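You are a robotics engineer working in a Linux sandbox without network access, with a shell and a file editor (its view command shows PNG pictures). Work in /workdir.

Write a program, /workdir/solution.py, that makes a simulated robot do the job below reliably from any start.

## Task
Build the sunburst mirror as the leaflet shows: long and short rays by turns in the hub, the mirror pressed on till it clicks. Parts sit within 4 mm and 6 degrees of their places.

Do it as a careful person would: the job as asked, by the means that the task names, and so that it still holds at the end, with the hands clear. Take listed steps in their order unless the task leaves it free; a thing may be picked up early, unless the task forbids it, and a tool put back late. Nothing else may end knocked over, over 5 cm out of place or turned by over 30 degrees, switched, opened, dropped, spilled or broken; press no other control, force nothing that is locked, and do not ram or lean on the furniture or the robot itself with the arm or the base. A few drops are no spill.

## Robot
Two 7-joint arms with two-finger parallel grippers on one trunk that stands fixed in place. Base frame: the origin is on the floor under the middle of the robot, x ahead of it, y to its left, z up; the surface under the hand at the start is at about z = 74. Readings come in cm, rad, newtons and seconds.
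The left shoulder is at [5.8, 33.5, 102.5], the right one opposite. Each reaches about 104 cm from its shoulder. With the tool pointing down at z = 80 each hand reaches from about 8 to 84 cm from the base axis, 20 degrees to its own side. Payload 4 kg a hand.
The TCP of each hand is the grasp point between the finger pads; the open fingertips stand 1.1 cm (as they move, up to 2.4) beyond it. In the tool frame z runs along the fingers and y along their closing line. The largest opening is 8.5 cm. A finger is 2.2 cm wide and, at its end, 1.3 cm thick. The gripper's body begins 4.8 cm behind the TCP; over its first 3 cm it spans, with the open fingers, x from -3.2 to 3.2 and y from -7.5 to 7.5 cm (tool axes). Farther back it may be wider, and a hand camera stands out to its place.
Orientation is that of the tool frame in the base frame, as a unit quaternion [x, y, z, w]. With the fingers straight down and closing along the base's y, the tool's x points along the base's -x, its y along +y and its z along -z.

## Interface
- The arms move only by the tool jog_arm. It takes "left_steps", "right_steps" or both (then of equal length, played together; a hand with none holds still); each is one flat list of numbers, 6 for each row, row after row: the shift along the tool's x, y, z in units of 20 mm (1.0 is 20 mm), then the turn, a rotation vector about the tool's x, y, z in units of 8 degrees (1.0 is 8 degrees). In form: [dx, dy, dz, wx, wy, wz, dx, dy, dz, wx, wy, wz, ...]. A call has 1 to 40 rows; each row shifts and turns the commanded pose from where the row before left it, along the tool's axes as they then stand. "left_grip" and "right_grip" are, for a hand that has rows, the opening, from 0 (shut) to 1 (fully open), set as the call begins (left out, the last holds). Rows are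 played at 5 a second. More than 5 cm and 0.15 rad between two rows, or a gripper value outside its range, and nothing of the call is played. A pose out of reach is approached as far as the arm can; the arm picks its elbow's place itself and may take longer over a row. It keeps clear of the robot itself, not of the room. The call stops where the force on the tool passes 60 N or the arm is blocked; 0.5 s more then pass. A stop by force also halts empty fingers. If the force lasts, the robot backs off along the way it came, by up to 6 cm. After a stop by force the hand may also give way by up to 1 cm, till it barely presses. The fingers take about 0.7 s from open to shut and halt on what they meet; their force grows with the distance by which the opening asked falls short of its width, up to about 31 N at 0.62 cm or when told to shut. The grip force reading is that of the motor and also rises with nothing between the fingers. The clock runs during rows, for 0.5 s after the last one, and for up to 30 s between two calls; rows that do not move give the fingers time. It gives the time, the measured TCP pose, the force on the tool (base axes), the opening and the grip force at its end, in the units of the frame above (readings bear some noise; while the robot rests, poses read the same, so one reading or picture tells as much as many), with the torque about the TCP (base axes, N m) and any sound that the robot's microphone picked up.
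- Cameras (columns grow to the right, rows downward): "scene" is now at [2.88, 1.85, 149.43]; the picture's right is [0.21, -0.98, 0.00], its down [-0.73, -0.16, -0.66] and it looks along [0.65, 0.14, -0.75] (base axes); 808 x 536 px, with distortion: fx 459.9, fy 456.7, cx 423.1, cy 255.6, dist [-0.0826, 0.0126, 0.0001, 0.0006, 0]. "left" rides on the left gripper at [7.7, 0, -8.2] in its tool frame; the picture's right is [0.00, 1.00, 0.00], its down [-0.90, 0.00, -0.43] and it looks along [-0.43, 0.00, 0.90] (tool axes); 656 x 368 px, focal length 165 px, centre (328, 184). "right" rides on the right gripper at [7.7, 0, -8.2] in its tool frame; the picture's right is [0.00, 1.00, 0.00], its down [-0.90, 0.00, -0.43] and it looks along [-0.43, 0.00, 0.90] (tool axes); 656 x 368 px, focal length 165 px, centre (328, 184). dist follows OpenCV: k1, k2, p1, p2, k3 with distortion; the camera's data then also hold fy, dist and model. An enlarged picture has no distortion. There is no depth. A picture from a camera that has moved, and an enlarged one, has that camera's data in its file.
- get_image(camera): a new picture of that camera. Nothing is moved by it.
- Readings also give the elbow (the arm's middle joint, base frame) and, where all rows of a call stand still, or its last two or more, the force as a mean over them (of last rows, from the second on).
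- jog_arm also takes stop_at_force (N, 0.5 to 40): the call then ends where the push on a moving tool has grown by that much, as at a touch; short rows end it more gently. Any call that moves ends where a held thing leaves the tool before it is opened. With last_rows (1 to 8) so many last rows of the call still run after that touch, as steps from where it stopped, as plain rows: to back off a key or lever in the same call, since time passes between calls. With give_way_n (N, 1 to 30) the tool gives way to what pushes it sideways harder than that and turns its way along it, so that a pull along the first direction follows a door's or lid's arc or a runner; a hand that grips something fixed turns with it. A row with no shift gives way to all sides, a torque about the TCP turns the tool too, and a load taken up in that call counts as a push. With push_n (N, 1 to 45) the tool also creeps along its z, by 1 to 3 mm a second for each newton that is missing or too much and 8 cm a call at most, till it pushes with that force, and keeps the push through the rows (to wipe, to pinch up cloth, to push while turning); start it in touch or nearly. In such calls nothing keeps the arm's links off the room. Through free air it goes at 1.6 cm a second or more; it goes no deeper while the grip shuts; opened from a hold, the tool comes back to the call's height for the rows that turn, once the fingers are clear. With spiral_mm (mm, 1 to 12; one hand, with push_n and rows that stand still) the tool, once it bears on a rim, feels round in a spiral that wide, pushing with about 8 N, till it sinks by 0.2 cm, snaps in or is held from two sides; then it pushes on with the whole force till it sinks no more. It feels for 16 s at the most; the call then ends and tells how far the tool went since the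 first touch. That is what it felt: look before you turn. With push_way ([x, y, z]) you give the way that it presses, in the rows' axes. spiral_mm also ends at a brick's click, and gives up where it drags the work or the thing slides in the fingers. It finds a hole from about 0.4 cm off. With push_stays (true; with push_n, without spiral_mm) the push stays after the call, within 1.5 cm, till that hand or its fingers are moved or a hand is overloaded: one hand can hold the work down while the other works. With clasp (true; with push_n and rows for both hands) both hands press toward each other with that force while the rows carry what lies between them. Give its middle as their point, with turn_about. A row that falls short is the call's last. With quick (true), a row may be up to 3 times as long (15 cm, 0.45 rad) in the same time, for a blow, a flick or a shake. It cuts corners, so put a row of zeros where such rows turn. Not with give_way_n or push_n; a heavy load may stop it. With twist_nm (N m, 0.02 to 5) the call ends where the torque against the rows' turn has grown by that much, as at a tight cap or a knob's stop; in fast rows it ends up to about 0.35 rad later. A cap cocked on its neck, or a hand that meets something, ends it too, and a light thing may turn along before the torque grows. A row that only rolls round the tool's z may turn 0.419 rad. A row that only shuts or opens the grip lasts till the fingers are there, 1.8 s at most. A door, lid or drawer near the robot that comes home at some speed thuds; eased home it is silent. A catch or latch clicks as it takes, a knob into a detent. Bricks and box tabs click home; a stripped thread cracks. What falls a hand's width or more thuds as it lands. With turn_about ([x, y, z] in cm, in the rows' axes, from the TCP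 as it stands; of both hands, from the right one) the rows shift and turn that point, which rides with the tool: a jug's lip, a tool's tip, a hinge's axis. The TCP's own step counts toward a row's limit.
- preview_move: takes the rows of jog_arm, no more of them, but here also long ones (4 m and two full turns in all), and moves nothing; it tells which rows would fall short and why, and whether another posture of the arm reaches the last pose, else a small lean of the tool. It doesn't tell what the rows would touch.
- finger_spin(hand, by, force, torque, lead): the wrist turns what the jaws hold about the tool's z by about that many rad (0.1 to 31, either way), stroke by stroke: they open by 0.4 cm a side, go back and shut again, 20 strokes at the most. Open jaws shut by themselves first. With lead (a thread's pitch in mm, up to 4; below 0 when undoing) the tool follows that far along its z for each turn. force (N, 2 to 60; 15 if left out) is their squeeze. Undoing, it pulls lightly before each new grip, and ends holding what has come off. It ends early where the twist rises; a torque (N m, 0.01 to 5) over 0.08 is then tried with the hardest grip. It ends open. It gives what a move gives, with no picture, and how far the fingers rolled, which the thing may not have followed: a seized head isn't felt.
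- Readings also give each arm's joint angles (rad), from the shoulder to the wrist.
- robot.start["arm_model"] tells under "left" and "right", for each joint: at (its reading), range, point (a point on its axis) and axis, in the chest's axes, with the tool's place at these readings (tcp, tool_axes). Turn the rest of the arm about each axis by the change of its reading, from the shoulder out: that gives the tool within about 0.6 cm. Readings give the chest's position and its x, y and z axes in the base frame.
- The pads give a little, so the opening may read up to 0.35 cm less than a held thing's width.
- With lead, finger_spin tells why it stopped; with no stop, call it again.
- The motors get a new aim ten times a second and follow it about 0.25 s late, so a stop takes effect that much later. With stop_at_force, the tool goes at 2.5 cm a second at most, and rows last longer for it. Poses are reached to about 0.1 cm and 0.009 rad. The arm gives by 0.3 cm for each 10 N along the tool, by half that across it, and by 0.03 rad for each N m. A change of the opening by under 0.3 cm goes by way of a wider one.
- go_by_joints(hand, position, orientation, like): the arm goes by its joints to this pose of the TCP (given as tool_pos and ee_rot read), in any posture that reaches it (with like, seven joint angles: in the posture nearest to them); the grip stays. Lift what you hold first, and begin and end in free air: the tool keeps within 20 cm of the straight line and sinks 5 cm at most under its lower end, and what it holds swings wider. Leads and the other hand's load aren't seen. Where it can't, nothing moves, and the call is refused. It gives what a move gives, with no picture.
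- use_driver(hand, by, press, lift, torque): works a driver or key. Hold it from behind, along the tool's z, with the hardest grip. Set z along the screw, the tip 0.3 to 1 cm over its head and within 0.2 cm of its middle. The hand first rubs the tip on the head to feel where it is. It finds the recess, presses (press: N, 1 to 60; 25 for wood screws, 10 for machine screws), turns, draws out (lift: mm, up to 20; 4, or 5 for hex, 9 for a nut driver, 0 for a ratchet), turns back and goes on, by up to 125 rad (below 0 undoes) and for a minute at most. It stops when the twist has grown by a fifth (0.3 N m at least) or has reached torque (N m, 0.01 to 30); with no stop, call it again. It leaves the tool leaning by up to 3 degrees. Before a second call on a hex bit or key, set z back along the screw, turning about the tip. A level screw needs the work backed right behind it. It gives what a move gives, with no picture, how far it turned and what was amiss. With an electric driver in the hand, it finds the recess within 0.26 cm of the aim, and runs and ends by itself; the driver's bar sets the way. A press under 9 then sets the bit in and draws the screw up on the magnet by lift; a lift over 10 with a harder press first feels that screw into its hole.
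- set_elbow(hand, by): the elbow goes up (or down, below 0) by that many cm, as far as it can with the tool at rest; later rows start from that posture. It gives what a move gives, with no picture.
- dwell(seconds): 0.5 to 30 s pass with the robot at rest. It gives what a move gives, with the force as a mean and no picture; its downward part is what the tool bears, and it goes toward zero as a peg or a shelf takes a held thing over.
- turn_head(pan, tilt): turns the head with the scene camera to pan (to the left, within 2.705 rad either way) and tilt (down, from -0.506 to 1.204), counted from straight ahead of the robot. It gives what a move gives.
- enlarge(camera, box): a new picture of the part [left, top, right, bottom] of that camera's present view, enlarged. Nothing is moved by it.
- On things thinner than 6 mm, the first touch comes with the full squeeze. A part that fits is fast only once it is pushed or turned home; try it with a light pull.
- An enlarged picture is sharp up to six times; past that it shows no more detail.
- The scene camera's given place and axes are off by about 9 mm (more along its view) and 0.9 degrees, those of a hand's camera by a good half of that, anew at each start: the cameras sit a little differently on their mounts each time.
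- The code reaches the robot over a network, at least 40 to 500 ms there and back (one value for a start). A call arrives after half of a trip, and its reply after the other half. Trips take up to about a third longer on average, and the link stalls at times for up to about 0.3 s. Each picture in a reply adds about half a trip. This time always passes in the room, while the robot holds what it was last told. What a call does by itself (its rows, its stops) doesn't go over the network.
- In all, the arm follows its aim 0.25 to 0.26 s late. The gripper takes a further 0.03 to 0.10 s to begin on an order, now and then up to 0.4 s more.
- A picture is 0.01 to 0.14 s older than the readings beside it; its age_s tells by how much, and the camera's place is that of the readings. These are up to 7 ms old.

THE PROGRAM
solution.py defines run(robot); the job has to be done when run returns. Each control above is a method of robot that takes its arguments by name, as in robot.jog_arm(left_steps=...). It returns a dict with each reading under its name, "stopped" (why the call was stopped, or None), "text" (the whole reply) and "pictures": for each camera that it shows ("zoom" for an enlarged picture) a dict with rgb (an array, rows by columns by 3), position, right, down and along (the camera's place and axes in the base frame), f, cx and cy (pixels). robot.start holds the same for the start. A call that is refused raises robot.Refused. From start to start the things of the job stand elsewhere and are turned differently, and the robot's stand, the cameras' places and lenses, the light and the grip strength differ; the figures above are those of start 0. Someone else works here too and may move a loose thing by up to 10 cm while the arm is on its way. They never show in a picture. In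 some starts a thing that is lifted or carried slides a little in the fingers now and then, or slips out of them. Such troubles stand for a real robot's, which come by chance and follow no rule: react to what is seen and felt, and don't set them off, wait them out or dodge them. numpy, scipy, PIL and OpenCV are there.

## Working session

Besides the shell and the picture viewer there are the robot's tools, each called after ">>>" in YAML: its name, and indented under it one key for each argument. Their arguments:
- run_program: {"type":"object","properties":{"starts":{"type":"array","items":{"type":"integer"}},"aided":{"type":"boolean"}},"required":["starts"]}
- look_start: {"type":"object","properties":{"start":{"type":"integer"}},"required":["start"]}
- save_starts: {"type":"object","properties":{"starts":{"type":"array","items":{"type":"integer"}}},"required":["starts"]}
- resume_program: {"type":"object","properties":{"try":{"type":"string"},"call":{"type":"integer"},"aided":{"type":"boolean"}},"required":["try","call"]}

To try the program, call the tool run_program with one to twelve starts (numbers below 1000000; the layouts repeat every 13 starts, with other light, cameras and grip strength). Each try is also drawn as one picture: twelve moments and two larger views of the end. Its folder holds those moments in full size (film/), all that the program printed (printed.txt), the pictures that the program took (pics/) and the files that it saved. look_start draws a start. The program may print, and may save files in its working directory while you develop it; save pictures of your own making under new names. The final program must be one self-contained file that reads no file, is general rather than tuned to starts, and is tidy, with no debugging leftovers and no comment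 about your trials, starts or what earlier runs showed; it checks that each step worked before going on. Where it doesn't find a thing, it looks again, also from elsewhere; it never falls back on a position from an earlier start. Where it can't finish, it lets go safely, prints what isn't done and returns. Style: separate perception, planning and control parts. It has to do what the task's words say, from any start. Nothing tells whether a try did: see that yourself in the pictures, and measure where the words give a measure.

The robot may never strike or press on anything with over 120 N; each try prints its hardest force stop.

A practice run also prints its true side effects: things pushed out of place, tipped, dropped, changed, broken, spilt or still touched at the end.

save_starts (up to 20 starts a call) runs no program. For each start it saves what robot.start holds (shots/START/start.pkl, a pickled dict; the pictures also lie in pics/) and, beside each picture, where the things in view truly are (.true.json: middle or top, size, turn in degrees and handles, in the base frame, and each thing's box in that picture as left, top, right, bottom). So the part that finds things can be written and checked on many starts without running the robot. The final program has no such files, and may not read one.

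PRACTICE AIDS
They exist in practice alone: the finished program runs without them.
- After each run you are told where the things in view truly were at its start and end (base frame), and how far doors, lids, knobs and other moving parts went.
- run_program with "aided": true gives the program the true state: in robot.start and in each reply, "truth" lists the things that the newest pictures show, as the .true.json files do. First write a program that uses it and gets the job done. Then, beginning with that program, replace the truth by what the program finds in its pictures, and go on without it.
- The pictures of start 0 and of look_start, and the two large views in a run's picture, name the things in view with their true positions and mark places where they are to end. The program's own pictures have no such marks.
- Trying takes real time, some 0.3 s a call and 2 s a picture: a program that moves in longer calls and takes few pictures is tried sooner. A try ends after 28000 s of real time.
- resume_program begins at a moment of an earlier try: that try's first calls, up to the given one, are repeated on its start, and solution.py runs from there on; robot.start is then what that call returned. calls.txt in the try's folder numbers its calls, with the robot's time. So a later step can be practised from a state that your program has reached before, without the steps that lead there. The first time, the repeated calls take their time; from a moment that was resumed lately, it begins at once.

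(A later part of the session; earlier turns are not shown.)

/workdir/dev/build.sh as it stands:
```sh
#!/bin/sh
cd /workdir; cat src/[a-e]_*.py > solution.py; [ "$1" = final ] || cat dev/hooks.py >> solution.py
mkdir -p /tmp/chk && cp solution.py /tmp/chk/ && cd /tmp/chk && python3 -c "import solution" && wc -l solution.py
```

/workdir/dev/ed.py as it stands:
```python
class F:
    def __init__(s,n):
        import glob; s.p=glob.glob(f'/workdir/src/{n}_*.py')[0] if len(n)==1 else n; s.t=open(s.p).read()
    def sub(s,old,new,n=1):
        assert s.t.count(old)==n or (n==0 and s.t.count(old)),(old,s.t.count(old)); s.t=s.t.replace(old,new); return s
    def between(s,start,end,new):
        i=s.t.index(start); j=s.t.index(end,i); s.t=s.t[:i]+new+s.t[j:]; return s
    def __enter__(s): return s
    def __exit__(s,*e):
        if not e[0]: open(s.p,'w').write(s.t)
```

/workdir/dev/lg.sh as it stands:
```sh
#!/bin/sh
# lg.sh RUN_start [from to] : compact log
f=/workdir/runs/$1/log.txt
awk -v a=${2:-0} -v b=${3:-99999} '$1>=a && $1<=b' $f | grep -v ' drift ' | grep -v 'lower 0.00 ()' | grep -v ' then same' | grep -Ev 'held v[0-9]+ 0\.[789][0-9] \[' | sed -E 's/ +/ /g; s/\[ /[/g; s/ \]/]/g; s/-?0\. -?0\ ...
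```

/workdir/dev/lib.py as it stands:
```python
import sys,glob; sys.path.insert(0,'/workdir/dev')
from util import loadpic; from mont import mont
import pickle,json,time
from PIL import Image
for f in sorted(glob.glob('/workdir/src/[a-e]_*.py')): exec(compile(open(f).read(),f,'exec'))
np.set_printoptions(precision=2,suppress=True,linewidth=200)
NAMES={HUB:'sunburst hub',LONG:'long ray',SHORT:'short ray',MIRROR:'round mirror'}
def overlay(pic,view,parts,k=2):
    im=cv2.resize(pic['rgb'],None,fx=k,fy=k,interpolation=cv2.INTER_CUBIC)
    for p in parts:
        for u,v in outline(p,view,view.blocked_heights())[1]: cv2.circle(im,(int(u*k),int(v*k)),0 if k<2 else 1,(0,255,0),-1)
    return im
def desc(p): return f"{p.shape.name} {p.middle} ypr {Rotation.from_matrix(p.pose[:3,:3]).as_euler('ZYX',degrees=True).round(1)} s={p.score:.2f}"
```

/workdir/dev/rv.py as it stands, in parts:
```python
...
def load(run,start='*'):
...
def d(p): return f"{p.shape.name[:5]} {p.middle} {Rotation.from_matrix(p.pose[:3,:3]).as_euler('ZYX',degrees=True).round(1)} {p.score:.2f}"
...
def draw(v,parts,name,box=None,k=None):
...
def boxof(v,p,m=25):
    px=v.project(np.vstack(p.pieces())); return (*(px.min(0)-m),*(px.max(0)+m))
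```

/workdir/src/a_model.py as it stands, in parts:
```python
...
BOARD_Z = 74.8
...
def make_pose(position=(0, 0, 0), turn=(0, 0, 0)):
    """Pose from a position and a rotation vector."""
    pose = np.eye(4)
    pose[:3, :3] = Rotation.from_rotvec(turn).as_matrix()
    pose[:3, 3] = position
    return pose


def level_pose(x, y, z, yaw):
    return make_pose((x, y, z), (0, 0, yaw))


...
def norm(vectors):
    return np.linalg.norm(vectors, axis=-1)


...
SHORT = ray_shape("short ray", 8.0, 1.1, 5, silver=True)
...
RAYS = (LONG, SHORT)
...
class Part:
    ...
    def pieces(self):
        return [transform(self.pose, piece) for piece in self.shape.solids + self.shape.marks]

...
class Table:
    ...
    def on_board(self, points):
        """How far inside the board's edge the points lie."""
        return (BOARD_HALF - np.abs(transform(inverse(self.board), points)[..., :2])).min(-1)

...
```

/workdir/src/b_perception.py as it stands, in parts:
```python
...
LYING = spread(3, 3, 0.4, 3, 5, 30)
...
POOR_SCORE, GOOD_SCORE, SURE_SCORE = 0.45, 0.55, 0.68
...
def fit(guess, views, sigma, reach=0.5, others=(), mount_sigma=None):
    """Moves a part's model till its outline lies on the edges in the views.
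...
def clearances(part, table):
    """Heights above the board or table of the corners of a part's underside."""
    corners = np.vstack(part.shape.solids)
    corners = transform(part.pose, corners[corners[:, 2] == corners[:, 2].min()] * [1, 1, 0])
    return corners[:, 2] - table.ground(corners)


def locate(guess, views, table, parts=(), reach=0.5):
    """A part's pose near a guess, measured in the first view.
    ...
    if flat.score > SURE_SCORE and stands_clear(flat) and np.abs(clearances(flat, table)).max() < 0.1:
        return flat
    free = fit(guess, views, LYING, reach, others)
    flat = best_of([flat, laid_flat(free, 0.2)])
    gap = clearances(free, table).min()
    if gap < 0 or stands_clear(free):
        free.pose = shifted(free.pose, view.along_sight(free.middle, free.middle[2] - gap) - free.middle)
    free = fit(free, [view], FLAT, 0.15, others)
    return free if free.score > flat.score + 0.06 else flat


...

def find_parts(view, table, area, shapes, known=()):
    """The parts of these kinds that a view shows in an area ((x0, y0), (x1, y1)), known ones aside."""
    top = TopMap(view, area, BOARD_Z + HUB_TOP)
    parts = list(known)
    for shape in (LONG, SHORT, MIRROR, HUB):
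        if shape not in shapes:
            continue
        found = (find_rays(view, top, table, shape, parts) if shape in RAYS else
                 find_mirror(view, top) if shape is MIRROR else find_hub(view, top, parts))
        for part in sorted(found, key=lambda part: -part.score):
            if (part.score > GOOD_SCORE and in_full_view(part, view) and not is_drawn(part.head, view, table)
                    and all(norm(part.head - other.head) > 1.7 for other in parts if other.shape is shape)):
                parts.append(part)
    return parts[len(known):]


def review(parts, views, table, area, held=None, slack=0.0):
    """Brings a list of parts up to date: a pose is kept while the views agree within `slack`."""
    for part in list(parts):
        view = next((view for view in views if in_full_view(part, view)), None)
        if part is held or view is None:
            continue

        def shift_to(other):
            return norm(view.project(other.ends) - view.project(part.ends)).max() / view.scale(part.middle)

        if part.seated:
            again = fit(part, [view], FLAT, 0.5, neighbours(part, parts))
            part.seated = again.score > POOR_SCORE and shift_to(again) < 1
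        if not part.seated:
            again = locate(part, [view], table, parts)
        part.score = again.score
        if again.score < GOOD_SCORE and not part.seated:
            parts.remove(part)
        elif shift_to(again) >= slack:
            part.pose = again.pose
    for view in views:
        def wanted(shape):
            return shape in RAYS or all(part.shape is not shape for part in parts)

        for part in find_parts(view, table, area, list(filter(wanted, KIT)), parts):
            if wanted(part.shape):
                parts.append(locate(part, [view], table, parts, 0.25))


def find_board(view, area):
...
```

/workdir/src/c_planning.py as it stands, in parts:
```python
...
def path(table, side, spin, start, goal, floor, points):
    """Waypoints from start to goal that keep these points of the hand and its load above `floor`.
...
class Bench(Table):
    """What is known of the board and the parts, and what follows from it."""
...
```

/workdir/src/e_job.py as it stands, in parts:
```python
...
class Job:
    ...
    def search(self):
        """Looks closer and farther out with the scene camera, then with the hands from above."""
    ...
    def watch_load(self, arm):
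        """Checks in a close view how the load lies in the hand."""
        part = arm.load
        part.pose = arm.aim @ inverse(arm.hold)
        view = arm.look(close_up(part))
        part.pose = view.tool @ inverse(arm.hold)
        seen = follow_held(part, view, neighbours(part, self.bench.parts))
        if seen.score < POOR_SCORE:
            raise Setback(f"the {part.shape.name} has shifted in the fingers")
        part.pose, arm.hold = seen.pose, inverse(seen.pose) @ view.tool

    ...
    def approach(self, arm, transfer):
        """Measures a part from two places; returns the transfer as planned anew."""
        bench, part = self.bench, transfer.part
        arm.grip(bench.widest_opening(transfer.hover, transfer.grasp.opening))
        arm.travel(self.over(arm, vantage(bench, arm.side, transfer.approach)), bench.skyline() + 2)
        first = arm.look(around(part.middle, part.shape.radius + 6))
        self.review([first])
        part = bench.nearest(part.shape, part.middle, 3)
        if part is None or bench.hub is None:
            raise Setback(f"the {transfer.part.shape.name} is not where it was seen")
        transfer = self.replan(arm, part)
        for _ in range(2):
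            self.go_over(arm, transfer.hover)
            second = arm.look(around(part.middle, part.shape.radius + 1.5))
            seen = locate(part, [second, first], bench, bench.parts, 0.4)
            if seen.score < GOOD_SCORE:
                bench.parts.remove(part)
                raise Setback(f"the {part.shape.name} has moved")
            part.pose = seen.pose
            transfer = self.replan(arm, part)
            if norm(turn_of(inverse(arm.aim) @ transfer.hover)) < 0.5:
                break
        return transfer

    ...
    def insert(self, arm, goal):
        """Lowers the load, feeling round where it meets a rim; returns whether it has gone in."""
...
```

>>> run_program:
  starts: [35,48,126,32,34,42]

```text
start 35: the program ran to its end; ended at 707 s after 357 calls; force stops 0; side effects: none; picture: runs/022_start35/film.png
truly, at the start (base frame, cm): sunburst hub middle [63.7, 9.2, 75.9], turned -40.0 degrees; long ray middle [56.5, 31.5, 75.8], turned 74.0 degrees; short ray middle [52.2, -9.0, 75.0], turned 99.0 degrees; long ray middle [66.0, 29.2, 75.8], turned 86.0 degrees; short ray middle [66.1, -14.6, 75.8], turned -94.0 degrees; long ray middle [75.2, 22.2, 75.8], turned 68.0 degrees; short ray middle [73.0, -14.6, 75.8], turned -88.0 degrees; long ray middle [94.3, 27.6, 75.0], turned -30.0 degrees; short ray middle [78.7, -11.6, 75.8], turned -98.0 degrees; round mirror middle [64.1, -26.3, 75.6], turned 113.0 degrees; sunburst mirror project board middle [69.5, 4.5, 74.4], turned -90.0 degrees
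truly, at the end (base frame, cm): sunburst hub middle [63.7, 9.2, 75.9], turned -40.0 degrees; long ray middle [58.8, 3.4, 75.8], turned -130.0 degrees; short ray middle [63.2, 15.1, 75.8], turned 96.0 degrees; long ray middle [58.0, 14.1, 75.8], turned 140.0 degrees; short ray middle [57.8, 8.7, 75.8], turned -175.0 degrees; long ray middle [68.6, 14.9, 75.8], turned 50.0 degrees; short ray middle [64.2, 3.3, 75.8], turned -85.0 degrees; long ray middle [69.5, 4.4, 75.8], turned -40.0 degrees; short ray middle [69.5, 9.7, 75.8], turned 4.0 degrees; round mirror middle [63.7, 9.2, 77.1], turned 117.0 degrees
Setback: the long ray has moved.
Done: the mirror has clicked and all parts sit within 1.4 mm and 1.9 degrees of their places.

start 48: the program ran to its end; ended at 704 s after 367 calls; force stops 0; side effects: none; picture: runs/022_start48/film.png
truly, at the start (base frame, cm): sunburst hub middle [63.7, 9.2, 75.9], turned -40.0 degrees; long ray middle [56.5, 31.5, 75.8], turned 74.0 degrees; short ray middle [52.2, -8.9, 75.0], turned 99.0 degrees; long ray middle [65.9, 29.2, 75.8], turned 86.0 degrees; short ray middle [66.1, -14.6, 75.8], turned -94.0 degrees; long ray middle [75.2, 22.2, 75.8], turned 68.0 degrees; short ray middle [73.0, -14.6, 75.8], turned -88.0 degrees; long ray middle [94.3, 27.6, 75.0], turned -29.0 degrees; short ray middle [78.7, -11.6, 75.8], turned -98.0 degrees; round mirror middle [64.1, -26.3, 75.6], turned 113.0 degrees; sunburst mirror project board middle [69.5, 4.5, 74.4], turned -90.0 degrees
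truly, at the end (base frame, cm): sunburst hub middle [63.8, 9.0, 75.9], turned -40.0 degrees; long ray middle [58.0, 13.9, 75.8], turned 140.0 degrees; short ray middle [63.2, 14.9, 75.8], turned 98.0 degrees; long ray middle [58.9, 3.2, 75.8], turned -130.0 degrees; short ray middle [57.9, 8.5, 75.8], turned -175.0 degrees; long ray middle [68.6, 14.9, 75.8], turned 52.0 degrees; short ray middle [64.4, 3.1, 75.8], turned -84.0 degrees; long ray middle [69.6, 4.2, 75.8], turned -40.0 degrees; short ray middle [69.7, 9.4, 75.8], turned 3.0 degrees; round mirror middle [63.8, 9.0, 77.1], turned 105.0 degrees
Setback: the long ray has moved.
Done: the mirror has clicked and all parts sit within 2.3 mm and 3.3 degrees of their places.

start 126: the program ran to its end; ended at 710 s after 398 calls; force stops 0; side effects: none; picture: runs/022_start126/film.png
truly, at the start (base frame, cm): sunburst hub middle [63.7, 9.2, 75.9], turned -40.0 degrees; long ray middle [56.5, 31.5, 75.8], turned 74.0 degrees; short ray middle [52.2, -9.0, 75.0], turned 99.0 degrees; long ray middle [66.0, 29.2, 75.8], turned 86.0 degrees; short ray middle [66.1, -14.6, 75.8], turned -94.0 degrees; long ray middle [75.2, 22.2, 75.8], turned 68.0 degrees; short ray middle [73.0, -14.6, 75.8], turned -88.0 degrees; long ray middle [94.3, 27.6, 75.0], turned -30.0 degrees; short ray middle [78.7, -11.6, 75.8], turned -98.0 degrees; round mirror middle [64.1, -26.3, 75.6], turned 113.0 degrees; sunburst mirror project board middle [69.5, 4.5, 74.4], turned -90.0 degrees
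truly, at the end (base frame, cm): sunburst hub middle [63.4, 8.9, 75.9], turned -42.0 degrees; long ray middle [57.9, 14.0, 75.8], turned 138.0 degrees; short ray middle [63.2, 14.9, 75.8], turned 93.0 degrees; long ray middle [58.5, 3.2, 75.8], turned -130.0 degrees; short ray middle [57.6, 8.6, 75.8], turned -177.0 degrees; long ray middle [68.5, 14.7, 75.8], turned 50.0 degrees; short ray middle [63.8, 3.1, 75.8], turned -84.0 degrees; long ray middle [69.2, 4.0, 75.8], turned -39.0 degrees; short ray middle [69.3, 9.2, 75.8], turned 1.0 degrees; round mirror middle [63.4, 8.9, 77.1], turned 108.0 degrees
Setback: the long ray has moved.
Setback: the short ray has moved.
Setback: the short ray slipped out of the right hand.
Done: the mirror has clicked and all parts sit within 2.1 mm and 3.3 degrees of their places.

start 32: the program ran to its end; ended at 634 s after 372 calls; force stops 0; side effects: none; picture: runs/022_start32/film.png
truly, at the start (base frame, cm): sunburst hub middle [64.8, 11.3, 75.9], turned -180.0 degrees; long ray middle [55.0, 40.3, 75.8], turned -54.0 degrees; short ray middle [56.7, -9.2, 75.8], turned -133.0 degrees; long ray middle [61.3, 21.4, 75.8], turned 17.0 degrees; short ray middle [68.0, -5.5, 75.8], turned -4.0 degrees; long ray middle [74.1, 33.9, 75.8], turned -35.0 degrees; short ray middle [73.2, -17.5, 75.8], turned 63.0 degrees; long ray middle [80.3, 21.9, 75.8], turned -158.0 degrees; short ray middle [80.0, -9.6, 75.8], turned -92.0 degrees; round mirror middle [62.9, -22.6, 75.6], turned -145.0 degrees; sunburst mirror project board middle [69.5, 9.5, 74.4], turned -90.0 degrees
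truly, at the end (base frame, cm): sunburst hub middle [64.7, 11.3, 75.9], turned 180.0 degrees; long ray middle [59.4, 5.9, 75.8], turned -134.0 degrees; short ray middle [64.8, 5.4, 75.8], turned -89.0 degrees; long ray middle [59.4, 16.7, 75.8], turned 135.0 degrees; short ray middle [58.9, 11.2, 75.8], turned -180.0 degrees; long ray middle [70.1, 6.0, 75.8], turned -44.0 degrees; short ray middle [70.6, 11.3, 75.8], turned 0.0 degrees; long ray middle [70.1, 16.6, 75.8], turned 45.0 degrees; short ray middle [64.7, 17.2, 75.8], turned 90.0 degrees; round mirror middle [64.7, 11.3, 77.1], turned -143.0 degrees
Done: the mirror has clicked and all parts sit within 1.6 mm and 1.0 degrees of their places.

start 34: the program ran to its end; ended at 665 s after 371 calls; force stops 0; side effects: none; picture: runs/022_start34/film.png
truly, at the start (base frame, cm): sunburst hub middle [66.1, 30.5, 75.9], turned -158.0 degrees; long ray middle [57.2, 44.3, 75.8], turned -89.0 degrees; short ray middle [59.0, 0.4, 75.8], turned -87.0 degrees; long ray middle [62.9, 49.9, 75.8], turned -101.0 degrees; short ray middle [62.4, 7.8, 75.8], turned -6.0 degrees; long ray middle [73.6, 47.5, 75.8], turned -100.0 degrees; short ray middle [71.3, 4.5, 75.8], turned 134.0 degrees; long ray middle [82.6, 54.1, 75.7], turned 128.0 degrees; short ray middle [81.5, 5.6, 75.8], turned -17.0 degrees; round mirror middle [66.6, -3.8, 75.6], turned 87.0 degrees; sunburst mirror project board middle [69.5, 19.5, 74.4], turned -90.0 degrees
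truly, at the end (base frame, cm): sunburst hub middle [66.1, 30.5, 75.9], turned -158.0 degrees; long ray middle [63.4, 37.5, 75.8], turned 112.0 degrees; short ray middle [68.4, 35.8, 75.8], turned 67.0 degrees; long ray middle [73.2, 33.3, 75.8], turned 21.0 degrees; short ray middle [63.8, 25.1, 75.8], turned -113.0 degrees; long ray middle [59.0, 27.6, 75.8], turned -158.0 degrees; short ray middle [60.8, 32.8, 75.8], turned 157.0 degrees; long ray middle [68.9, 23.4, 75.8], turned -68.0 degrees; short ray middle [71.5, 28.1, 75.8], turned -23.0 degrees; round mirror middle [66.1, 30.5, 77.1], turned 81.0 degrees
Setback: the long ray has moved.
Setback: the long ray slipped out of the left hand.
Done: the mirror has clicked and all parts sit within 2.1 mm and 1.2 degrees of their places.

start 42: the program ran to its end; ended at 651 s after 385 calls; force stops 0; side effects: none; picture: runs/022_start42/film.png
truly, at the start (base frame, cm): sunburst hub middle [61.6, 6.9, 75.9], turned -129.0 degrees; long ray middle [53.3, 28.8, 75.6], turned -113.0 degrees; short ray middle [54.0, -10.4, 75.7], turned -141.0 degrees; long ray middle [65.7, 36.5, 75.8], turned 76.0 degrees; short ray middle [57.2, -19.7, 75.8], turned 57.0 degrees; long ray middle [70.3, 21.5, 75.8], turned 152.0 degrees; short ray middle [73.9, -11.1, 75.8], turned 107.0 degrees; long ray middle [80.0, 29.1, 75.8], turned 88.0 degrees; short ray middle [79.9, -7.5, 75.8], turned 75.0 degrees; round mirror middle [66.7, -21.7, 75.6], turned 120.0 degrees; sunburst mirror project board middle [69.5, 4.5, 74.4], turned -90.0 degrees
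truly, at the end (base frame, cm): sunburst hub middle [65.5, 6.9, 75.9], turned -129.0 degrees; long ray middle [73.1, 7.8, 75.8], turned 6.0 degrees; short ray middle [69.2, 11.5, 75.8], turned 51.0 degrees; long ray middle [58.0, 6.2, 75.8], turned -175.0 degrees; short ray middle [61.9, 2.3, 75.8], turned -129.0 degrees; long ray middle [64.7, 14.5, 75.8], turned 95.0 degrees; short ray middle [60.8, 10.6, 75.8], turned 142.0 degrees; long ray middle [66.4, -0.6, 75.8], turned -84.0 degrees; short ray middle [70.1, 3.3, 75.8], turned -38.0 degrees; round mirror middle [65.5, 6.9, 77.1], turned 118.0 degrees
Setback: the short ray has moved.
Done: the mirror has clicked and all parts sit within 2.8 mm and 1.9 degrees of their places.
```

View /workdir/runs/022_start42/film.png

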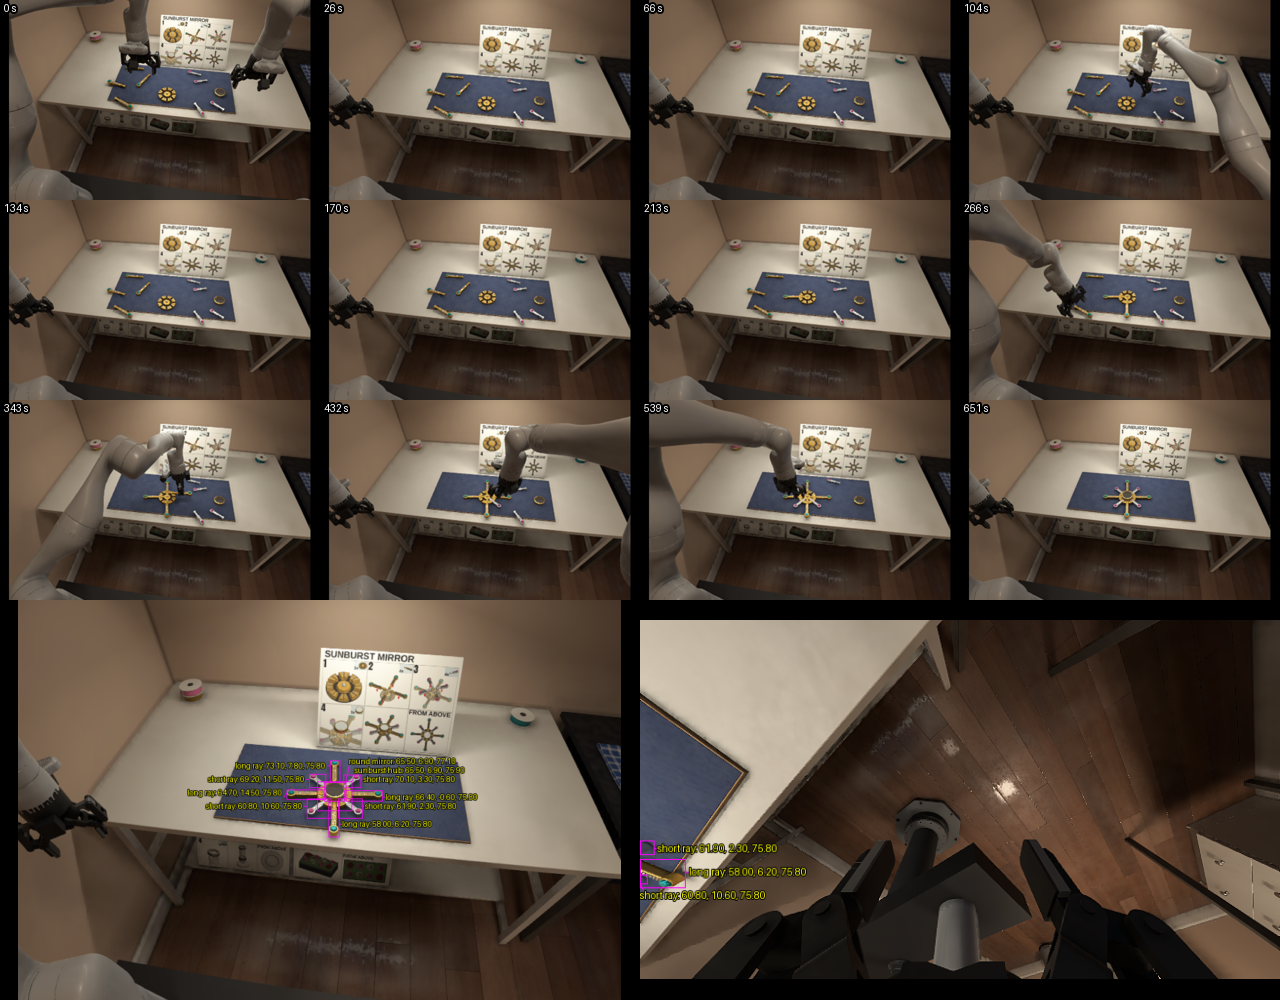

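```bash
cd /workdir && for s in 35 48 126 32 34 42; do echo == $s; grep BOARD runs/022_start$s/log.txt | tail -1 | cut -c1-120; grep -B3 -A1 -E "SETBACK" runs/022_start$s/log.txt | grep -v drift | sed -E 's/ +/ /g' | cut -c1-190; done
```

```text
== 35
 131.5 BOARD [69.44  4.56] 0.0 leaflet (array([87.82,  0.92]), np.float64(-2.0))
 234.3 held v40 0.82 [ 0.01 -0.02 0. ] [-0. -0. 0.23]
 246.5 inspect v41 ['L 0.12 1 0.93', 'L 0.06 0 0.90']
 250.8 PLAN v44 left long [75.29 22.25 75.5 ] [68. 0. -0.] 0.91 -> seat [68.6 14.98 75.5 ] 50 cost 0.6 grasp [5.9 0. 2.85] x[-0.98 0. -0.21] roll 0.00
 263.1 SETBACK <run_path>.Setback: the long ray has moved
== 48
 129.9 BOARD [69.44  4.5 ] 0.0 leaflet (array([88.07,  0.85]), np.float64(-2.0))
 183.8 inspect v30 ['L 0.08 0 0.95']
 188.0 PLAN v33 left long [66.09 29.18 75.5 ] [86. 0. 0.] 0.94 -> seat [58.86 3.38 75.5 ] -130 cost 0.0 grasp [6.2 0. 2.67] x[-1. 0. 0.] roll 0.00
 199.4 SETBACK <run_path>.Setback: the long ray has moved
== 126
 122.6 BOARD [69.44  4.44] 0.0 leaflet (array([88.07,  0.78]), np.float64(-2.0))
 122.6 BOARD [69.44 4.44] 0.0 leaflet (array([88.07, 0.78]), np.float64(-2.0))
 122.6 review [20, 21] +short [ 72.93 -14.57 75.5 ] [-88. -0. 0.] 0.97; +short [ 65.99 -14.53 75.5 ] [-94. 0. -0.] 0.96; +short [ 78.75 -11.61 75.5 ] [-98. 0. 0.] 0.94; +short [52.02 -8.82 7
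 122.6 PLAN v22 left long [66.04 29.24 75.5 ] [86. 0. -0.] 0.91 -> seat [57.89 14.15 75.5 ] 140 cost 0.0 grasp [6.2 0. 2.67] x[-1. 0. 0.] roll 0.00
 139.3 SETBACK <run_path>.Setback: the long ray has moved
 144.5 review [24, 25] +long [59.67 29.47 75.5 ] [62. 0. 0.] 0.94
--
 450.2 inspect v90 ['S 0.04 0 0.90', 'S 0.02 1 0.89', 'L 0.07 0 0.96', 'L 0.20 1 0.90', 'L 0.07 0 0.93', 'L 0.13 0 0.94']
 454.9 PLAN v93 left short [52.02 -8.82 74.78] [99. -1. 5.] 0.78 -> seat [63.28 15.09 75.5 ] 95 cost 3.5 grasp [4.55 0.59 3.08] x[-1. 0. 0.] roll -0.24
 465.1 SETBACK <run_path>.Setback: the short ray has moved
--
 548.5 shut 1.41
 548.5 took v110 1.41 short [ 78.9 -11.61 75.53] [-98. -0. 14.] 0.80 off [ 0.05 -0.12 -0.23]
 550.0 ! jog_arm right ['stopped in row 3 (right hand): the held thing left the tool; the commanded pose is now the measured one'] [-0.2, 0.2, -0.4]
 550.0 SETBACK <run_path>.Setback: the short ray slipped out of the right hand
 555.0 review [111, 112] ~short [ 78.11 -11.76 75.5 ] [-93. -0. 0.] 0.96 by [-0.79 -0.15 -0.03]
== 32
 122.0 BOARD [69.31  9.44] 0.0 leaflet (array([88.51, 11.69]), np.float64(1.5))
== 34
 124.0 BOARD [69.38 19.38] 0.0 leaflet (array([89.55, 23.38]), np.float64(-5.0))
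 124.0 BOARD [69.38 19.38] 0.0 leaflet (array([89.55, 23.38]), np.float64(-5.0))
 124.0 review [20, 21] +short [71.34 4.48 75.5 ] [134. -0. 0.] 0.98; +short [62.35 7.76 75.5 ] [-5. -0. -0.] 0.95; +short [58.92 0.37 75.5 ] [-87. 0. -0.] 0.95; +short [81.55 5.63 75.5 ] [-1
 124.0 PLAN v22 left long [57.09 44.33 75.5 ] [-88. 0. -0.] 0.95 -> seat [63.19 37.54 75.5 ] 112 cost 0.0 grasp [6.2 0. 2.67] x[-1. 0. 0.] roll 0.00
 140.7 SETBACK <run_path>.Setback: the long ray has moved
 143.7 review [24, 25] +long [58.7 41.77 75.5 ] [-90. 0. -0.] 0.92
--
 322.1 shut 1.48
 322.1 took v61 1.48 long [82.66 54.29 74.73] [126. 1. -7.] 0.80 off [ 0.04 0.05 -0.05]
 325.5 ! jog_arm left ['stopped in row 13 (left hand): the held thing left the tool; the commanded pose is now the measured one'] [0.0, -0.5, 0.0]
 325.5 SETBACK <run_path>.Setback: the long ray slipped out of the left hand
 328.9 review [62, 63] -long [82.66 54.29 74.73] [126. 1. -7.] 0.13; +long [80.61 49.54 75.5 ] [176. -0. -0.] 0.94
== 42
 125.0 BOARD [69.44  4.44] 0.0 leaflet (array([86.78, -5.66]), np.float64(0.5))
 374.2 review [73] -short [ 54.09 -10.3 75.37] [-141. 9. 3.] 0.52; +short [ 54.16 -10.38 74.7 ] [-142. 0. 0.] 0.52
 378.4 SETBACK <run_path>.Setback: the short ray has moved
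```

```bash
cd /workdir && cat > dev/st_grasp.py <<'EOF'
import glob,re,sys,collections
R=collections.defaultdict(list)
for f in sorted(glob.glob('/workdir/runs/0*_start*/log.txt')):
    run=f.split('/')[-2]
    if int(run[:3])<int(sys.argv[1]): continue
    L=open(f).read().split('\n'); cur=None
    for i,l in enumerate(L):
        m=re.search(r'(long|short|mirro|hub) .*-> (\w+).* grasp \[(.*?)\] x\[(.*?)\] roll (\S+)',l)
        if m: cur=dict(kind=m[1],to=m[2],g=[float(x) for x in m[3].split()],x=[float(x) for x in m[4].split()],roll=abs(float(m[5])))
        if ' took ' in l and cur:
            rest=[]
            for k in L[i+1:]:
                if 'PLAN' in k: break
                rest.append(k)
            t=' '.join(rest); out='slip' if 'slipped' in t else 'setback' if 'SETBACK' in t else 'ok'
            w=float(l.split()[3]); row=re.search(r'stopped in row (\d+)',t)
            R[(cur['kind'] if cur['kind'] in('mirro','hub') else 'ray',round(cur['roll']/.12))].append((out,run,cur['kind'],w,cur['g'][2],cur['x'][2],row and row[1],l.split()[0]))
for k,v in sorted(R.items()):
    print(k,len(v),collections.Counter(x[0] for x in v))
    for x in v:
        if x[0]!='ok': print('     ',*x)
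EOF
python3 dev/st_grasp.py 13; W=170 dev/lg.sh 022_start42 355 440 | head -20
```

```text
('hub', 0) 4 Counter({'ok': 4})
('mirro', 0) 37 Counter({'ok': 32, 'slip': 4, 'setback': 1})
      slip 013_start2 mirro 5.6 3.02 0.21 3 718.9
      setback 013_start5 mirro 5.55 3.11 0.37 None 658.5
      slip 015_start8 mirro 5.82 3.02 0.21 7 822.3
      slip 016_start18 mirro 5.67 3.11 0.37 3 887.3
      slip 016_start18 mirro 5.58 3.11 0.37 5 912.4
('ray', 0) 281 Counter({'ok': 267, 'setback': 11, 'slip': 3})
      setback 013_start0 long 1.4 2.85 -0.21 None 756.4
      setback 013_start0 long 1.38 2.91 -0.37 None 817.6
      setback 013_start2 long 1.42 2.91 -0.37 None 241.0
      setback 014_start3 long 1.4 2.67 0.0 None 268.3
      setback 014_start3 short 1.4 2.85 -0.21 None 530.5
      setback 014_start4 short 1.42 2.67 0.0 None 435.4
      setback 014_start6 long 1.39 2.67 0.0 None 207.6
      slip 014_start6 short 1.43 2.67 0.0 13 558.5
      setback 014_start6 short 1.41 2.85 0.21 None 589.3
      slip 015_start12 long 1.4 2.85 0.21 11 274.3
      setback 015_start8 long 1.38 2.67 0.0 None 168.9
      setback 016_start17 short 1.42 2.67 0.0 None 555.3
      setback 016_start23 short 1.42 2.85 -0.21 None 635.0
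      slip 021_start28 long 1.42 2.81 0.64 8 320.0
('ray', 1) 40 Counter({'ok': 34, 'slip': 3, 'setback': 3})
      slip 015_start9 long 1.44 3.12 -0.5 8 393.1
      setback 016_start22 long 1.46 3.12 -0.5 None 308.1
      setback 016_start23 short 1.49 3.12 -0.5 None 533.3
      slip 021_start35 long 1.39 3.12 -0.5 8 341.5
      setback 021_start35 short 1.42 3.13 -0.37 None 981.5
      slip 022_start34 long 1.48 3.13 0.37 13 322.1
('ray', 2) 9 Counter({'ok': 7, 'slip': 2})
      slip 021_start26 long 1.43 3.08 0.0 3 355.0
      slip 022_start126 short 1.41 3.26 -0.2 3 548.5
 362.7 inspect v70 ['L 0.03 0 0.78', 'L 0.10 0 0.84', 'L 0.11 0 0.89', 'L 0.15 1 0.87']
 366.7 PLAN v73 left short [54.09 -10.3 75.37] [-141. 9. 3.] 0.89 -> seat [61.89 2.45 75.5] -129 cost 0.0 grasp [4.55 0. 2.67] roll 0.00
 374.2 review [73] -short [54.09 -10.3 75.37] [-141. 9. 3.] 0.52; +short [54.16 -10.38 74.7] [-142. ] 0.52
 378.4 SETBACK <run_path>.Setback: the short ray has moved
 383.5 review [75, 76] +short [53.94 -10.39 75.47] [-140. 11. -2.] 0.90
 383.5 PLAN v77 right short [57.23 -19.65 75.5] [57. ] 0.94 -> seat [61.89 2.45 75.5] -129 cost 0.0 grasp [4.55 0. 2.67] roll 0.00
 402.4 shut 1.38
 402.4 took v79 1.38 short [57.04 -19.54 75.5] [57. ] 0.90 off [0.03 -0.01 -0.01]
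 408.6 held v80 0.70 SLID [-0.08 0.01 0.1] [-0.13 -0.45 -0.12]
 414.6 hover [0.01 -0.06 1.47] hub [65.52 6.98] 6.4
 423.0 lower 0.28 (3.0, 0.1) stop
 434.1 inspect v85 ['S 0.06 0 0.91', 'L 0.07 0 0.86', 'L 0.06 0 0.93', 'L 0.14 0 0.92', 'L 0.09 0 0.88']
 438.7 PLAN v88 left short [53.94 -10.39 75.47] [-140. 11. -2.] 0.90 -> seat [69.24 11.57 75.5] 51 cost 0.2 grasp [4.25 0. 2.85] roll 0.00
```

```bash
cd /workdir && cat > /tmp/p.py <<'EOF'
import sys; sys.path.insert(0,'/workdir/dev')
from rv import *
V=load(22,42); B=Bench(level_pose(69.44,4.44,74.8,0))
g=Part(SHORT,make_pose([54.09,-10.3,75.37],Rotation.from_euler('ZYX',[-141,9,3],degrees=True).as_rotvec())@make_pose(-SHORT.middle))
ims=[]
for n in (73,74):
    v=V(n); f=fit(g,[v],LYING,0.5); l=locate(g,[v],B); print(d(f),'|',d(l), clearances(f,B))
    ims.append(cv2.resize(draw(v,[f,l],None,boxof(v,f)),(640,480)))
cv2.imwrite('/tmp/o.png',np.hstack(ims))
EOF
python3 /tmp/p.py
```

```text
short [ 54.11 -10.26  75.32] [-140.2    9.9    2. ] 0.56 | short [ 54.15 -10.38  74.7 ] [-142.3    0.     0. ] 0.52 [-0.03  0.1   0.15  0.02 -0.06 -0.05 -0.03  0.    0.04  0.08  0.12  0.17  0.21  0.24  0.28  0.3   0.32  0.32  0.32  0.31  0.28  0.25  0.22  0.18  0.13  0.09  0.05  0.01 -0.02 -0.05 -0.06 -0.07]
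short [ 54.07 -10.33  75.4 ] [-140.7    9.3    6. ] 0.66 | short [ 54.07 -10.33  75.4 ] [-140.7    9.3    6. ] 0.66 [0.   0.17 0.32 0.15 0.07 0.1  0.13 0.18 0.22 0.27 0.32 0.36 0.4  0.43 0.45 0.46 0.46 0.45 0.42 0.39 0.36 0.31 0.27 0.22 0.17 0.13 0.09 0.06 0.04 0.03 0.03 0.05]
```

View /tmp/o.png

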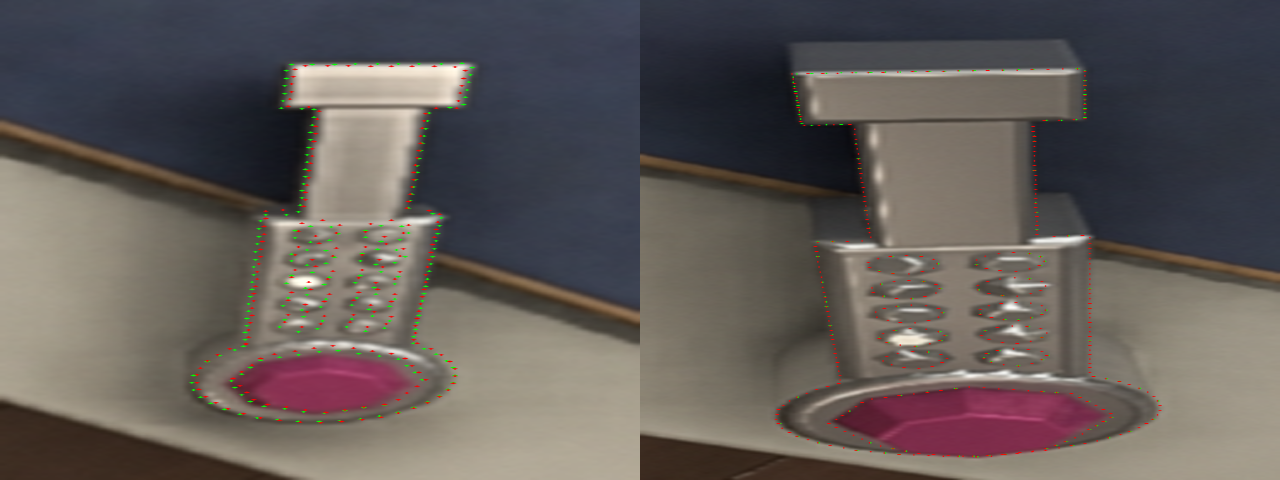

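```bash
cd /workdir && cat > dev/st_score.py <<'EOF'
import glob,re,sys,numpy as np
same=[];moved=[]
for f in sorted(glob.glob('/workdir/runs/0*_start*/log.txt')):
    run=f.split('/')[-2]
    if int(run[:3])<int(sys.argv[1]) or run=='021_start35': continue
    ev=[]
    for l in open(f):
        if ' review ' not in l: continue
        for m in re.finditer(r'([-+~])(long|short|mirro|hub) +\[(.*?)\] \[(.*?)\] (\d\.\d+)',l):
            ev.append((m[1],m[2],np.array(m[3].split(),float),float(m[5]),l.split()[0],l.split('review')[1].split(']')[0]))
    for i,e in enumerate(ev):
        if e[0]!='-': continue
        nxt=[x for x in ev[i+1:] if x[0]=='+' and x[1]==e[1]]
        dist=min([np.linalg.norm((x[2]-e[2])[:2]) for x in nxt[:2]],default=99)
        (same if dist<0.6 else moved).append((e[3],e[1],run,e[4],e[5].strip(),round(dist,1)))
print('same'); [print('  ',*s) for s in sorted(same)]
print('moved',[(s[0],s[1][0],s[5]) for s in sorted(moved)[-25:]])
EOF
python3 dev/st_score.py 15 | sed 's/np.float64//g'
```

```text
same
   0.51 short 022_start42 446.3 [88 0.1
   0.52 short 022_start42 374.2 [73 0.1
   0.53 short 021_start29 391.6 [73 0.1
   0.55 long 021_start39 154.2 [22, 23 0.1
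   0.55 long 022_start34 306.6 [59 0.5
moved [(0.0, 'm', (9.5)), (0.0, 's', (0.8)), (0.07, 'm', (3.7)), (0.13, 'l', (5.2)), (0.13, 's', (5.5)), (0.17, 'm', (3.3)), (0.2, 'm', (2.0)), (0.28, 'l', (24.2)), (0.32, 'l', (2.1)), (0.37, 'l', (2.4)), (0.39, 'l', (2.1))]
```

```bash
cd /workdir && cat > /tmp/e7.py <<'EOF'
import sys; sys.path.insert(0,'/workdir/dev')
from ed import F
with F('b') as f:
    f.sub('''    return free if free.score > flat.score + 0.06 else flat
''','''    corners = np.vstack(flat.pieces())
    in_board = ((table.on_board(corners) > 0.6) & (corners[:, 2] < BOARD_Z - 0.2)).any()
    return free if free.score > flat.score + (-0.1 if in_board else 0.06) else flat
''')
    f.sub('''    """Brings a list of parts up to date: a pose is kept while the views agree within `slack`."""
''','''    """Brings a list of parts up to date: a pose is kept while the views agree within `slack`."""
    faint = []
''')
    f.sub('''            parts.remove(part)
        elif shift_to''','''            parts.remove(part)
            faint += [again] * (again.score > POOR_SCORE)
        elif shift_to''')
    f.sub('''                parts.append(locate(part, [view], table, parts, 0.25))
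''','''                parts.append(locate(part, [view], table, parts, 0.25))
    parts += [part for part in faint if part.shape in RAYS and is_new(part, parts)]
''')
    f.sub('''                    and all(norm(part.head - other.head) > 1.7 for other in parts if other.shape is shape)):
''','''                    and is_new(part, parts)):
''')
    f.sub('''def find_parts(''','''def is_new(part, parts):
    return all(norm(part.head - other.head) > 1.7 for other in parts if other.shape is part.shape)


def find_parts(''')
with F('e') as f:
    f.sub('''            if seen.score < GOOD_SCORE:
                bench.parts.remove(part)''','''            if seen.score < POOR_SCORE:
                bench.parts.remove(part)''')
EOF
python3 /tmp/e7.py && dev/build.sh && python3 /tmp/p.py | cut -c1-110
```

```text
2023 solution.py
short [ 54.11 -10.26  75.32] [-140.2    9.9    2. ] 0.56 | short [ 54.09 -10.25  75.38] [-140.2    9.9    2. ]
short [ 54.07 -10.33  75.4 ] [-140.7    9.3    6. ] 0.66 | short [ 54.07 -10.33  75.4 ] [-140.7    9.3    6. ]
```

>>> run_program:
  starts: [40,43,44,46,49,50,51]

```text
start 40: the program ran to its end; ended at 636 s after 360 calls; force stops 0; side effects: none; picture: runs/023_start40/film.png
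truly, at the start (base frame, cm): sunburst hub middle [65.7, 16.1, 75.9], turned 149.0 degrees; long ray middle [50.0, 27.7, 75.0], turned -76.0 degrees; short ray middle [53.0, -1.5, 75.0], turned 99.0 degrees; long ray middle [60.0, 35.7, 75.8], turned 100.0 degrees; short ray middle [61.3, -8.3, 75.8], turned 146.0 degrees; long ray middle [73.0, 34.2, 75.8], turned 92.0 degrees; short ray middle [74.0, -11.9, 75.8], turned 92.0 degrees; long ray middle [79.5, 21.3, 75.8], turned -87.0 degrees; short ray middle [78.4, -0.3, 75.8], turned 1.0 degrees; round mirror middle [59.8, -16.9, 75.6], turned 110.0 degrees; sunburst mirror project board middle [69.5, 9.5, 74.4], turned -90.0 degrees
truly, at the end (base frame, cm): sunburst hub middle [65.7, 16.0, 75.9], turned 150.0 degrees; long ray middle [69.6, 22.6, 75.8], turned 60.0 degrees; short ray middle [64.3, 21.8, 75.8], turned 105.0 degrees; long ray middle [59.3, 19.9, 75.8], turned 149.0 degrees; short ray middle [67.2, 10.4, 75.8], turned -76.0 degrees; long ray middle [61.9, 9.5, 75.8], turned -121.0 degrees; short ray middle [60.0, 14.5, 75.8], turned -164.0 degrees; long ray middle [72.3, 12.1, 75.8], turned -31.0 degrees; short ray middle [71.5, 17.6, 75.8], turned 15.0 degrees; round mirror middle [65.7, 16.0, 77.1], turned 111.0 degrees
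Done: the mirror has clicked and all parts sit within 1.5 mm and 1.1 degrees of their places.

start 43: the program ran to its end; ended at 704 s after 385 calls; force stops 0; side effects: none; picture: runs/023_start43/film.png
truly, at the start (base frame, cm): sunburst hub middle [63.4, 9.3, 75.9], turned -176.0 degrees; long ray middle [57.0, 41.6, 75.8], turned 103.0 degrees; short ray middle [54.0, -7.1, 75.8], turned 89.0 degrees; long ray middle [59.9, 29.0, 75.8], turned -46.0 degrees; short ray middle [61.3, -0.9, 75.8], turned 152.0 degrees; long ray middle [68.9, 40.0, 75.8], turned -19.0 degrees; short ray middle [72.1, -9.0, 75.8], turned -87.0 degrees; long ray middle [75.4, 24.1, 75.8], turned -169.0 degrees; short ray middle [79.8, -10.6, 75.8], turned -17.0 degrees; round mirror middle [59.9, -14.3, 75.6], turned -88.0 degrees; sunburst mirror project board middle [68.2, 10.0, 74.4], turned -89.0 degrees
truly, at the end (base frame, cm): sunburst hub middle [70.8, 12.3, 75.9], turned -176.0 degrees; long ray middle [78.4, 12.9, 75.8], turned 4.0 degrees; short ray middle [67.0, 7.9, 75.8], turned -131.0 degrees; long ray middle [63.3, 11.8, 75.8], turned -176.0 degrees; short ray middle [66.3, 16.2, 75.8], turned 139.0 degrees; long ray middle [71.3, 4.7, 75.8], turned -86.0 degrees; short ray middle [75.2, 8.5, 75.8], turned -41.0 degrees; long ray middle [70.3, 19.8, 75.8], turned 94.0 degrees; short ray middle [74.6, 16.8, 75.8], turned 49.0 degrees; round mirror middle [70.8, 12.3, 77.1], turned -103.0 degrees
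Setback: the hub is not where it was seen.
Setback: the short ray cannot be seated as it lies in the fingers.
Done: the mirror has clicked and all parts sit within 2.2 mm and 1.6 degrees of their places.

start 44: the program ran to its end; ended at 651 s after 351 calls; force stops 0; side effects: none; picture: runs/023_start44/film.png
truly, at the start (base frame, cm): sunburst hub middle [66.4, 15.1, 75.9], turned -134.0 degrees; long ray middle [54.8, 44.0, 75.8], turned -146.0 degrees; short ray middle [54.3, -4.6, 75.8], turned -167.0 degrees; long ray middle [64.9, 29.5, 75.8], turned -149.0 degrees; short ray middle [63.3, -8.2, 75.8], turned 82.0 degrees; long ray middle [65.6, 42.3, 75.8], turned -63.0 degrees; short ray middle [71.4, 0.4, 75.8], turned -114.0 degrees; long ray middle [77.8, 27.3, 75.8], turned 97.0 degrees; short ray middle [80.9, 7.2, 75.8], turned -46.0 degrees; round mirror middle [74.8, -16.2, 75.3], turned 49.0 degrees; sunburst mirror project board middle [69.5, 19.5, 74.4], turned -90.0 degrees
truly, at the end (base frame, cm): sunburst hub middle [66.4, 15.1, 75.9], turned -134.0 degrees; long ray middle [61.2, 9.6, 75.8], turned -133.0 degrees; short ray middle [66.6, 9.3, 75.8], turned -88.0 degrees; long ray middle [61.0, 20.3, 75.8], turned 136.0 degrees; short ray middle [60.6, 14.9, 75.8], turned -179.0 degrees; long ray middle [71.7, 20.6, 75.8], turned 46.0 degrees; short ray middle [66.3, 20.9, 75.8], turned 91.0 degrees; long ray middle [71.8, 9.8, 75.8], turned -44.0 degrees; short ray middle [72.2, 15.2, 75.8], turned 1.0 degrees; round mirror middle [66.4, 15.1, 77.1], turned 46.0 degrees
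Done: the mirror has clicked and all parts sit within 1.3 mm and 1.0 degrees of their places.

start 46: the program ran to its end; ended at 636 s after 356 calls; force stops 0; side effects: none; picture: runs/023_start46/film.png
truly, at the start (base frame, cm): sunburst hub middle [66.1, 10.2, 75.9], turned 101.0 degrees; long ray middle [58.6, 26.5, 75.8], turned -109.0 degrees; short ray middle [52.9, -16.2, 75.8], turned -97.0 degrees; long ray middle [66.9, 36.8, 75.8], turned 83.0 degrees; short ray middle [58.3, -4.4, 75.8], turned -5.0 degrees; long ray middle [71.4, 24.6, 75.8], turned -172.0 degrees; short ray middle [69.0, -5.1, 75.8], turned 134.0 degrees; long ray middle [77.4, 33.1, 75.8], turned -32.0 degrees; short ray middle [81.1, -12.8, 75.8], turned -174.0 degrees; round mirror middle [63.5, -19.7, 75.6], turned -119.0 degrees; sunburst mirror project board middle [69.0, 12.0, 74.4], turned -93.0 degrees
truly, at the end (base frame, cm): sunburst hub middle [66.0, 10.2, 75.9], turned 101.0 degrees; long ray middle [61.9, 4.0, 75.8], turned -124.0 degrees; short ray middle [71.7, 11.4, 75.8], turned 12.0 degrees; long ray middle [70.2, 16.5, 75.8], turned 56.0 degrees; short ray middle [60.3, 9.1, 75.8], turned -169.0 degrees; long ray middle [59.8, 14.4, 75.8], turned 146.0 degrees; short ray middle [64.9, 15.9, 75.8], turned 101.0 degrees; long ray middle [72.3, 6.0, 75.8], turned -34.0 degrees; short ray middle [67.2, 4.5, 75.8], turned -79.0 degrees; round mirror middle [66.0, 10.2, 77.1], turned -118.0 degrees
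Setback: the short ray has moved.
Done: the mirror has clicked and all parts sit within 1.3 mm and 0.8 degrees of their places.

start 49: the program ran to its end; ended at 665 s after 373 calls; force stops 0; side effects: none; picture: runs/023_start49/film.png
truly, at the start (base frame, cm): sunburst hub middle [67.5, 11.3, 75.9], turned 3.0 degrees; long ray middle [55.9, 34.6, 75.8], turned 29.0 degrees; short ray middle [54.2, -9.8, 75.6], turned 119.0 degrees; long ray middle [66.2, 32.0, 75.8], turned -73.0 degrees; short ray middle [68.5, -14.2, 75.8], turned -95.0 degrees; long ray middle [74.1, 36.6, 75.8], turned -76.0 degrees; short ray middle [73.3, -15.9, 75.8], turned -88.0 degrees; long ray middle [78.5, 23.2, 75.8], turned -89.0 degrees; short ray middle [83.7, -12.3, 75.8], turned -110.0 degrees; round mirror middle [66.6, -25.4, 75.6], turned -64.0 degrees; sunburst mirror project board middle [69.7, 3.1, 74.4], turned -90.0 degrees
truly, at the end (base frame, cm): sunburst hub middle [67.5, 11.3, 75.9], turned 3.0 degrees; long ray middle [59.9, 10.9, 75.8], turned -176.0 degrees; short ray middle [63.6, 6.9, 75.8], turned -131.0 degrees; long ray middle [67.0, 18.8, 75.8], turned 94.0 degrees; short ray middle [71.9, 7.4, 75.8], turned -43.0 degrees; long ray middle [75.0, 11.8, 75.8], turned 4.0 degrees; short ray middle [71.4, 15.6, 75.8], turned 48.0 degrees; long ray middle [67.9, 3.8, 75.8], turned -86.0 degrees; short ray middle [63.2, 15.2, 75.8], turned 139.0 degrees; round mirror middle [67.5, 11.3, 77.1], turned -54.0 degrees
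Done: the mirror has clicked and all parts sit within 1.3 mm and 1.5 degrees of their places.

start 50: the program ran to its end; ended at 736 s after 408 calls; force stops 0; side effects: none; picture: runs/023_start50/film.png
truly, at the start (base frame, cm): sunburst hub middle [72.7, 17.3, 75.9], turned 113.0 degrees; long ray middle [59.4, 21.1, 75.8], turned 95.0 degrees; short ray middle [53.8, -2.2, 75.6], turned 114.0 degrees; long ray middle [66.0, 34.2, 75.8], turned 86.0 degrees; short ray middle [66.3, -11.1, 75.8], turned -163.0 degrees; long ray middle [74.5, 38.7, 75.8], turned -85.0 degrees; short ray middle [68.7, -0.8, 75.8], turned 172.0 degrees; long ray middle [83.1, 23.3, 75.8], turned 80.0 degrees; short ray middle [82.0, -14.1, 75.8], turned 173.0 degrees; round mirror middle [64.2, -20.8, 75.6], turned -41.0 degrees; sunburst mirror project board middle [69.5, 9.5, 74.4], turned -90.0 degrees
truly, at the end (base frame, cm): sunburst hub middle [72.7, 17.2, 75.9], turned 113.0 degrees; long ray middle [65.7, 20.0, 75.8], turned 158.0 degrees; short ray middle [70.5, 22.6, 75.8], turned 113.0 degrees; long ray middle [75.5, 24.2, 75.8], turned 68.0 degrees; short ray middle [78.1, 19.5, 75.8], turned 23.0 degrees; long ray middle [69.8, 10.3, 75.8], turned -112.0 degrees; short ray middle [67.3, 14.9, 75.8], turned -157.0 degrees; long ray middle [79.8, 14.4, 75.8], turned -22.0 degrees; short ray middle [75.0, 11.8, 75.8], turned -67.0 degrees; round mirror middle [72.7, 17.2, 77.1], turned -50.0 degrees
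Setback: the long ray has moved.
Done: the mirror has clicked and all parts sit within 1.7 mm and 1.5 degrees of their places.

start 51: the program ran to its end; ended at 690 s after 389 calls; force stops 0; side effects: none; picture: runs/023_start51/film.png
truly, at the start (base frame, cm): sunburst hub middle [69.5, -0.5, 75.9], turned -90.0 degrees; long ray middle [59.1, 27.5, 75.8], turned 79.0 degrees; short ray middle [61.1, -23.4, 75.8], turned -2.0 degrees; long ray middle [66.8, 12.2, 75.8], turned 5.0 degrees; short ray middle [64.3, -15.6, 75.8], turned 96.0 degrees; long ray middle [73.0, 24.2, 75.8], turned 92.0 degrees; short ray middle [72.8, -13.9, 75.8], turned -99.0 degrees; long ray middle [80.0, 27.3, 75.8], turned -89.0 degrees; short ray middle [76.5, -26.3, 75.8], turned 112.0 degrees; round mirror middle [65.0, -34.1, 75.6], turned 46.0 degrees; sunburst mirror project board middle [69.5, -0.5, 74.4], turned -90.0 degrees
truly, at the end (base frame, cm): sunburst hub middle [69.6, -0.5, 75.9], turned -89.0 degrees; long ray middle [61.9, -0.6, 75.8], turned -179.0 degrees; short ray middle [73.7, 3.7, 75.8], turned 45.0 degrees; long ray middle [77.1, -0.5, 75.8], turned 0.0 degrees; short ray middle [65.4, 3.6, 75.8], turned 135.0 degrees; long ray middle [69.5, 7.1, 75.8], turned 90.0 degrees; short ray middle [65.4, -4.6, 75.8], turned -135.0 degrees; long ray middle [69.6, -8.0, 75.8], turned -90.0 degrees; short ray middle [73.7, -4.6, 75.8], turned -45.0 degrees; round mirror middle [69.6, -0.5, 77.1], turned 54.0 degrees
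Setback: the long ray has moved.
Done: the mirror has clicked and all parts sit within 2.0 mm and 0.8 degrees of their places.
```

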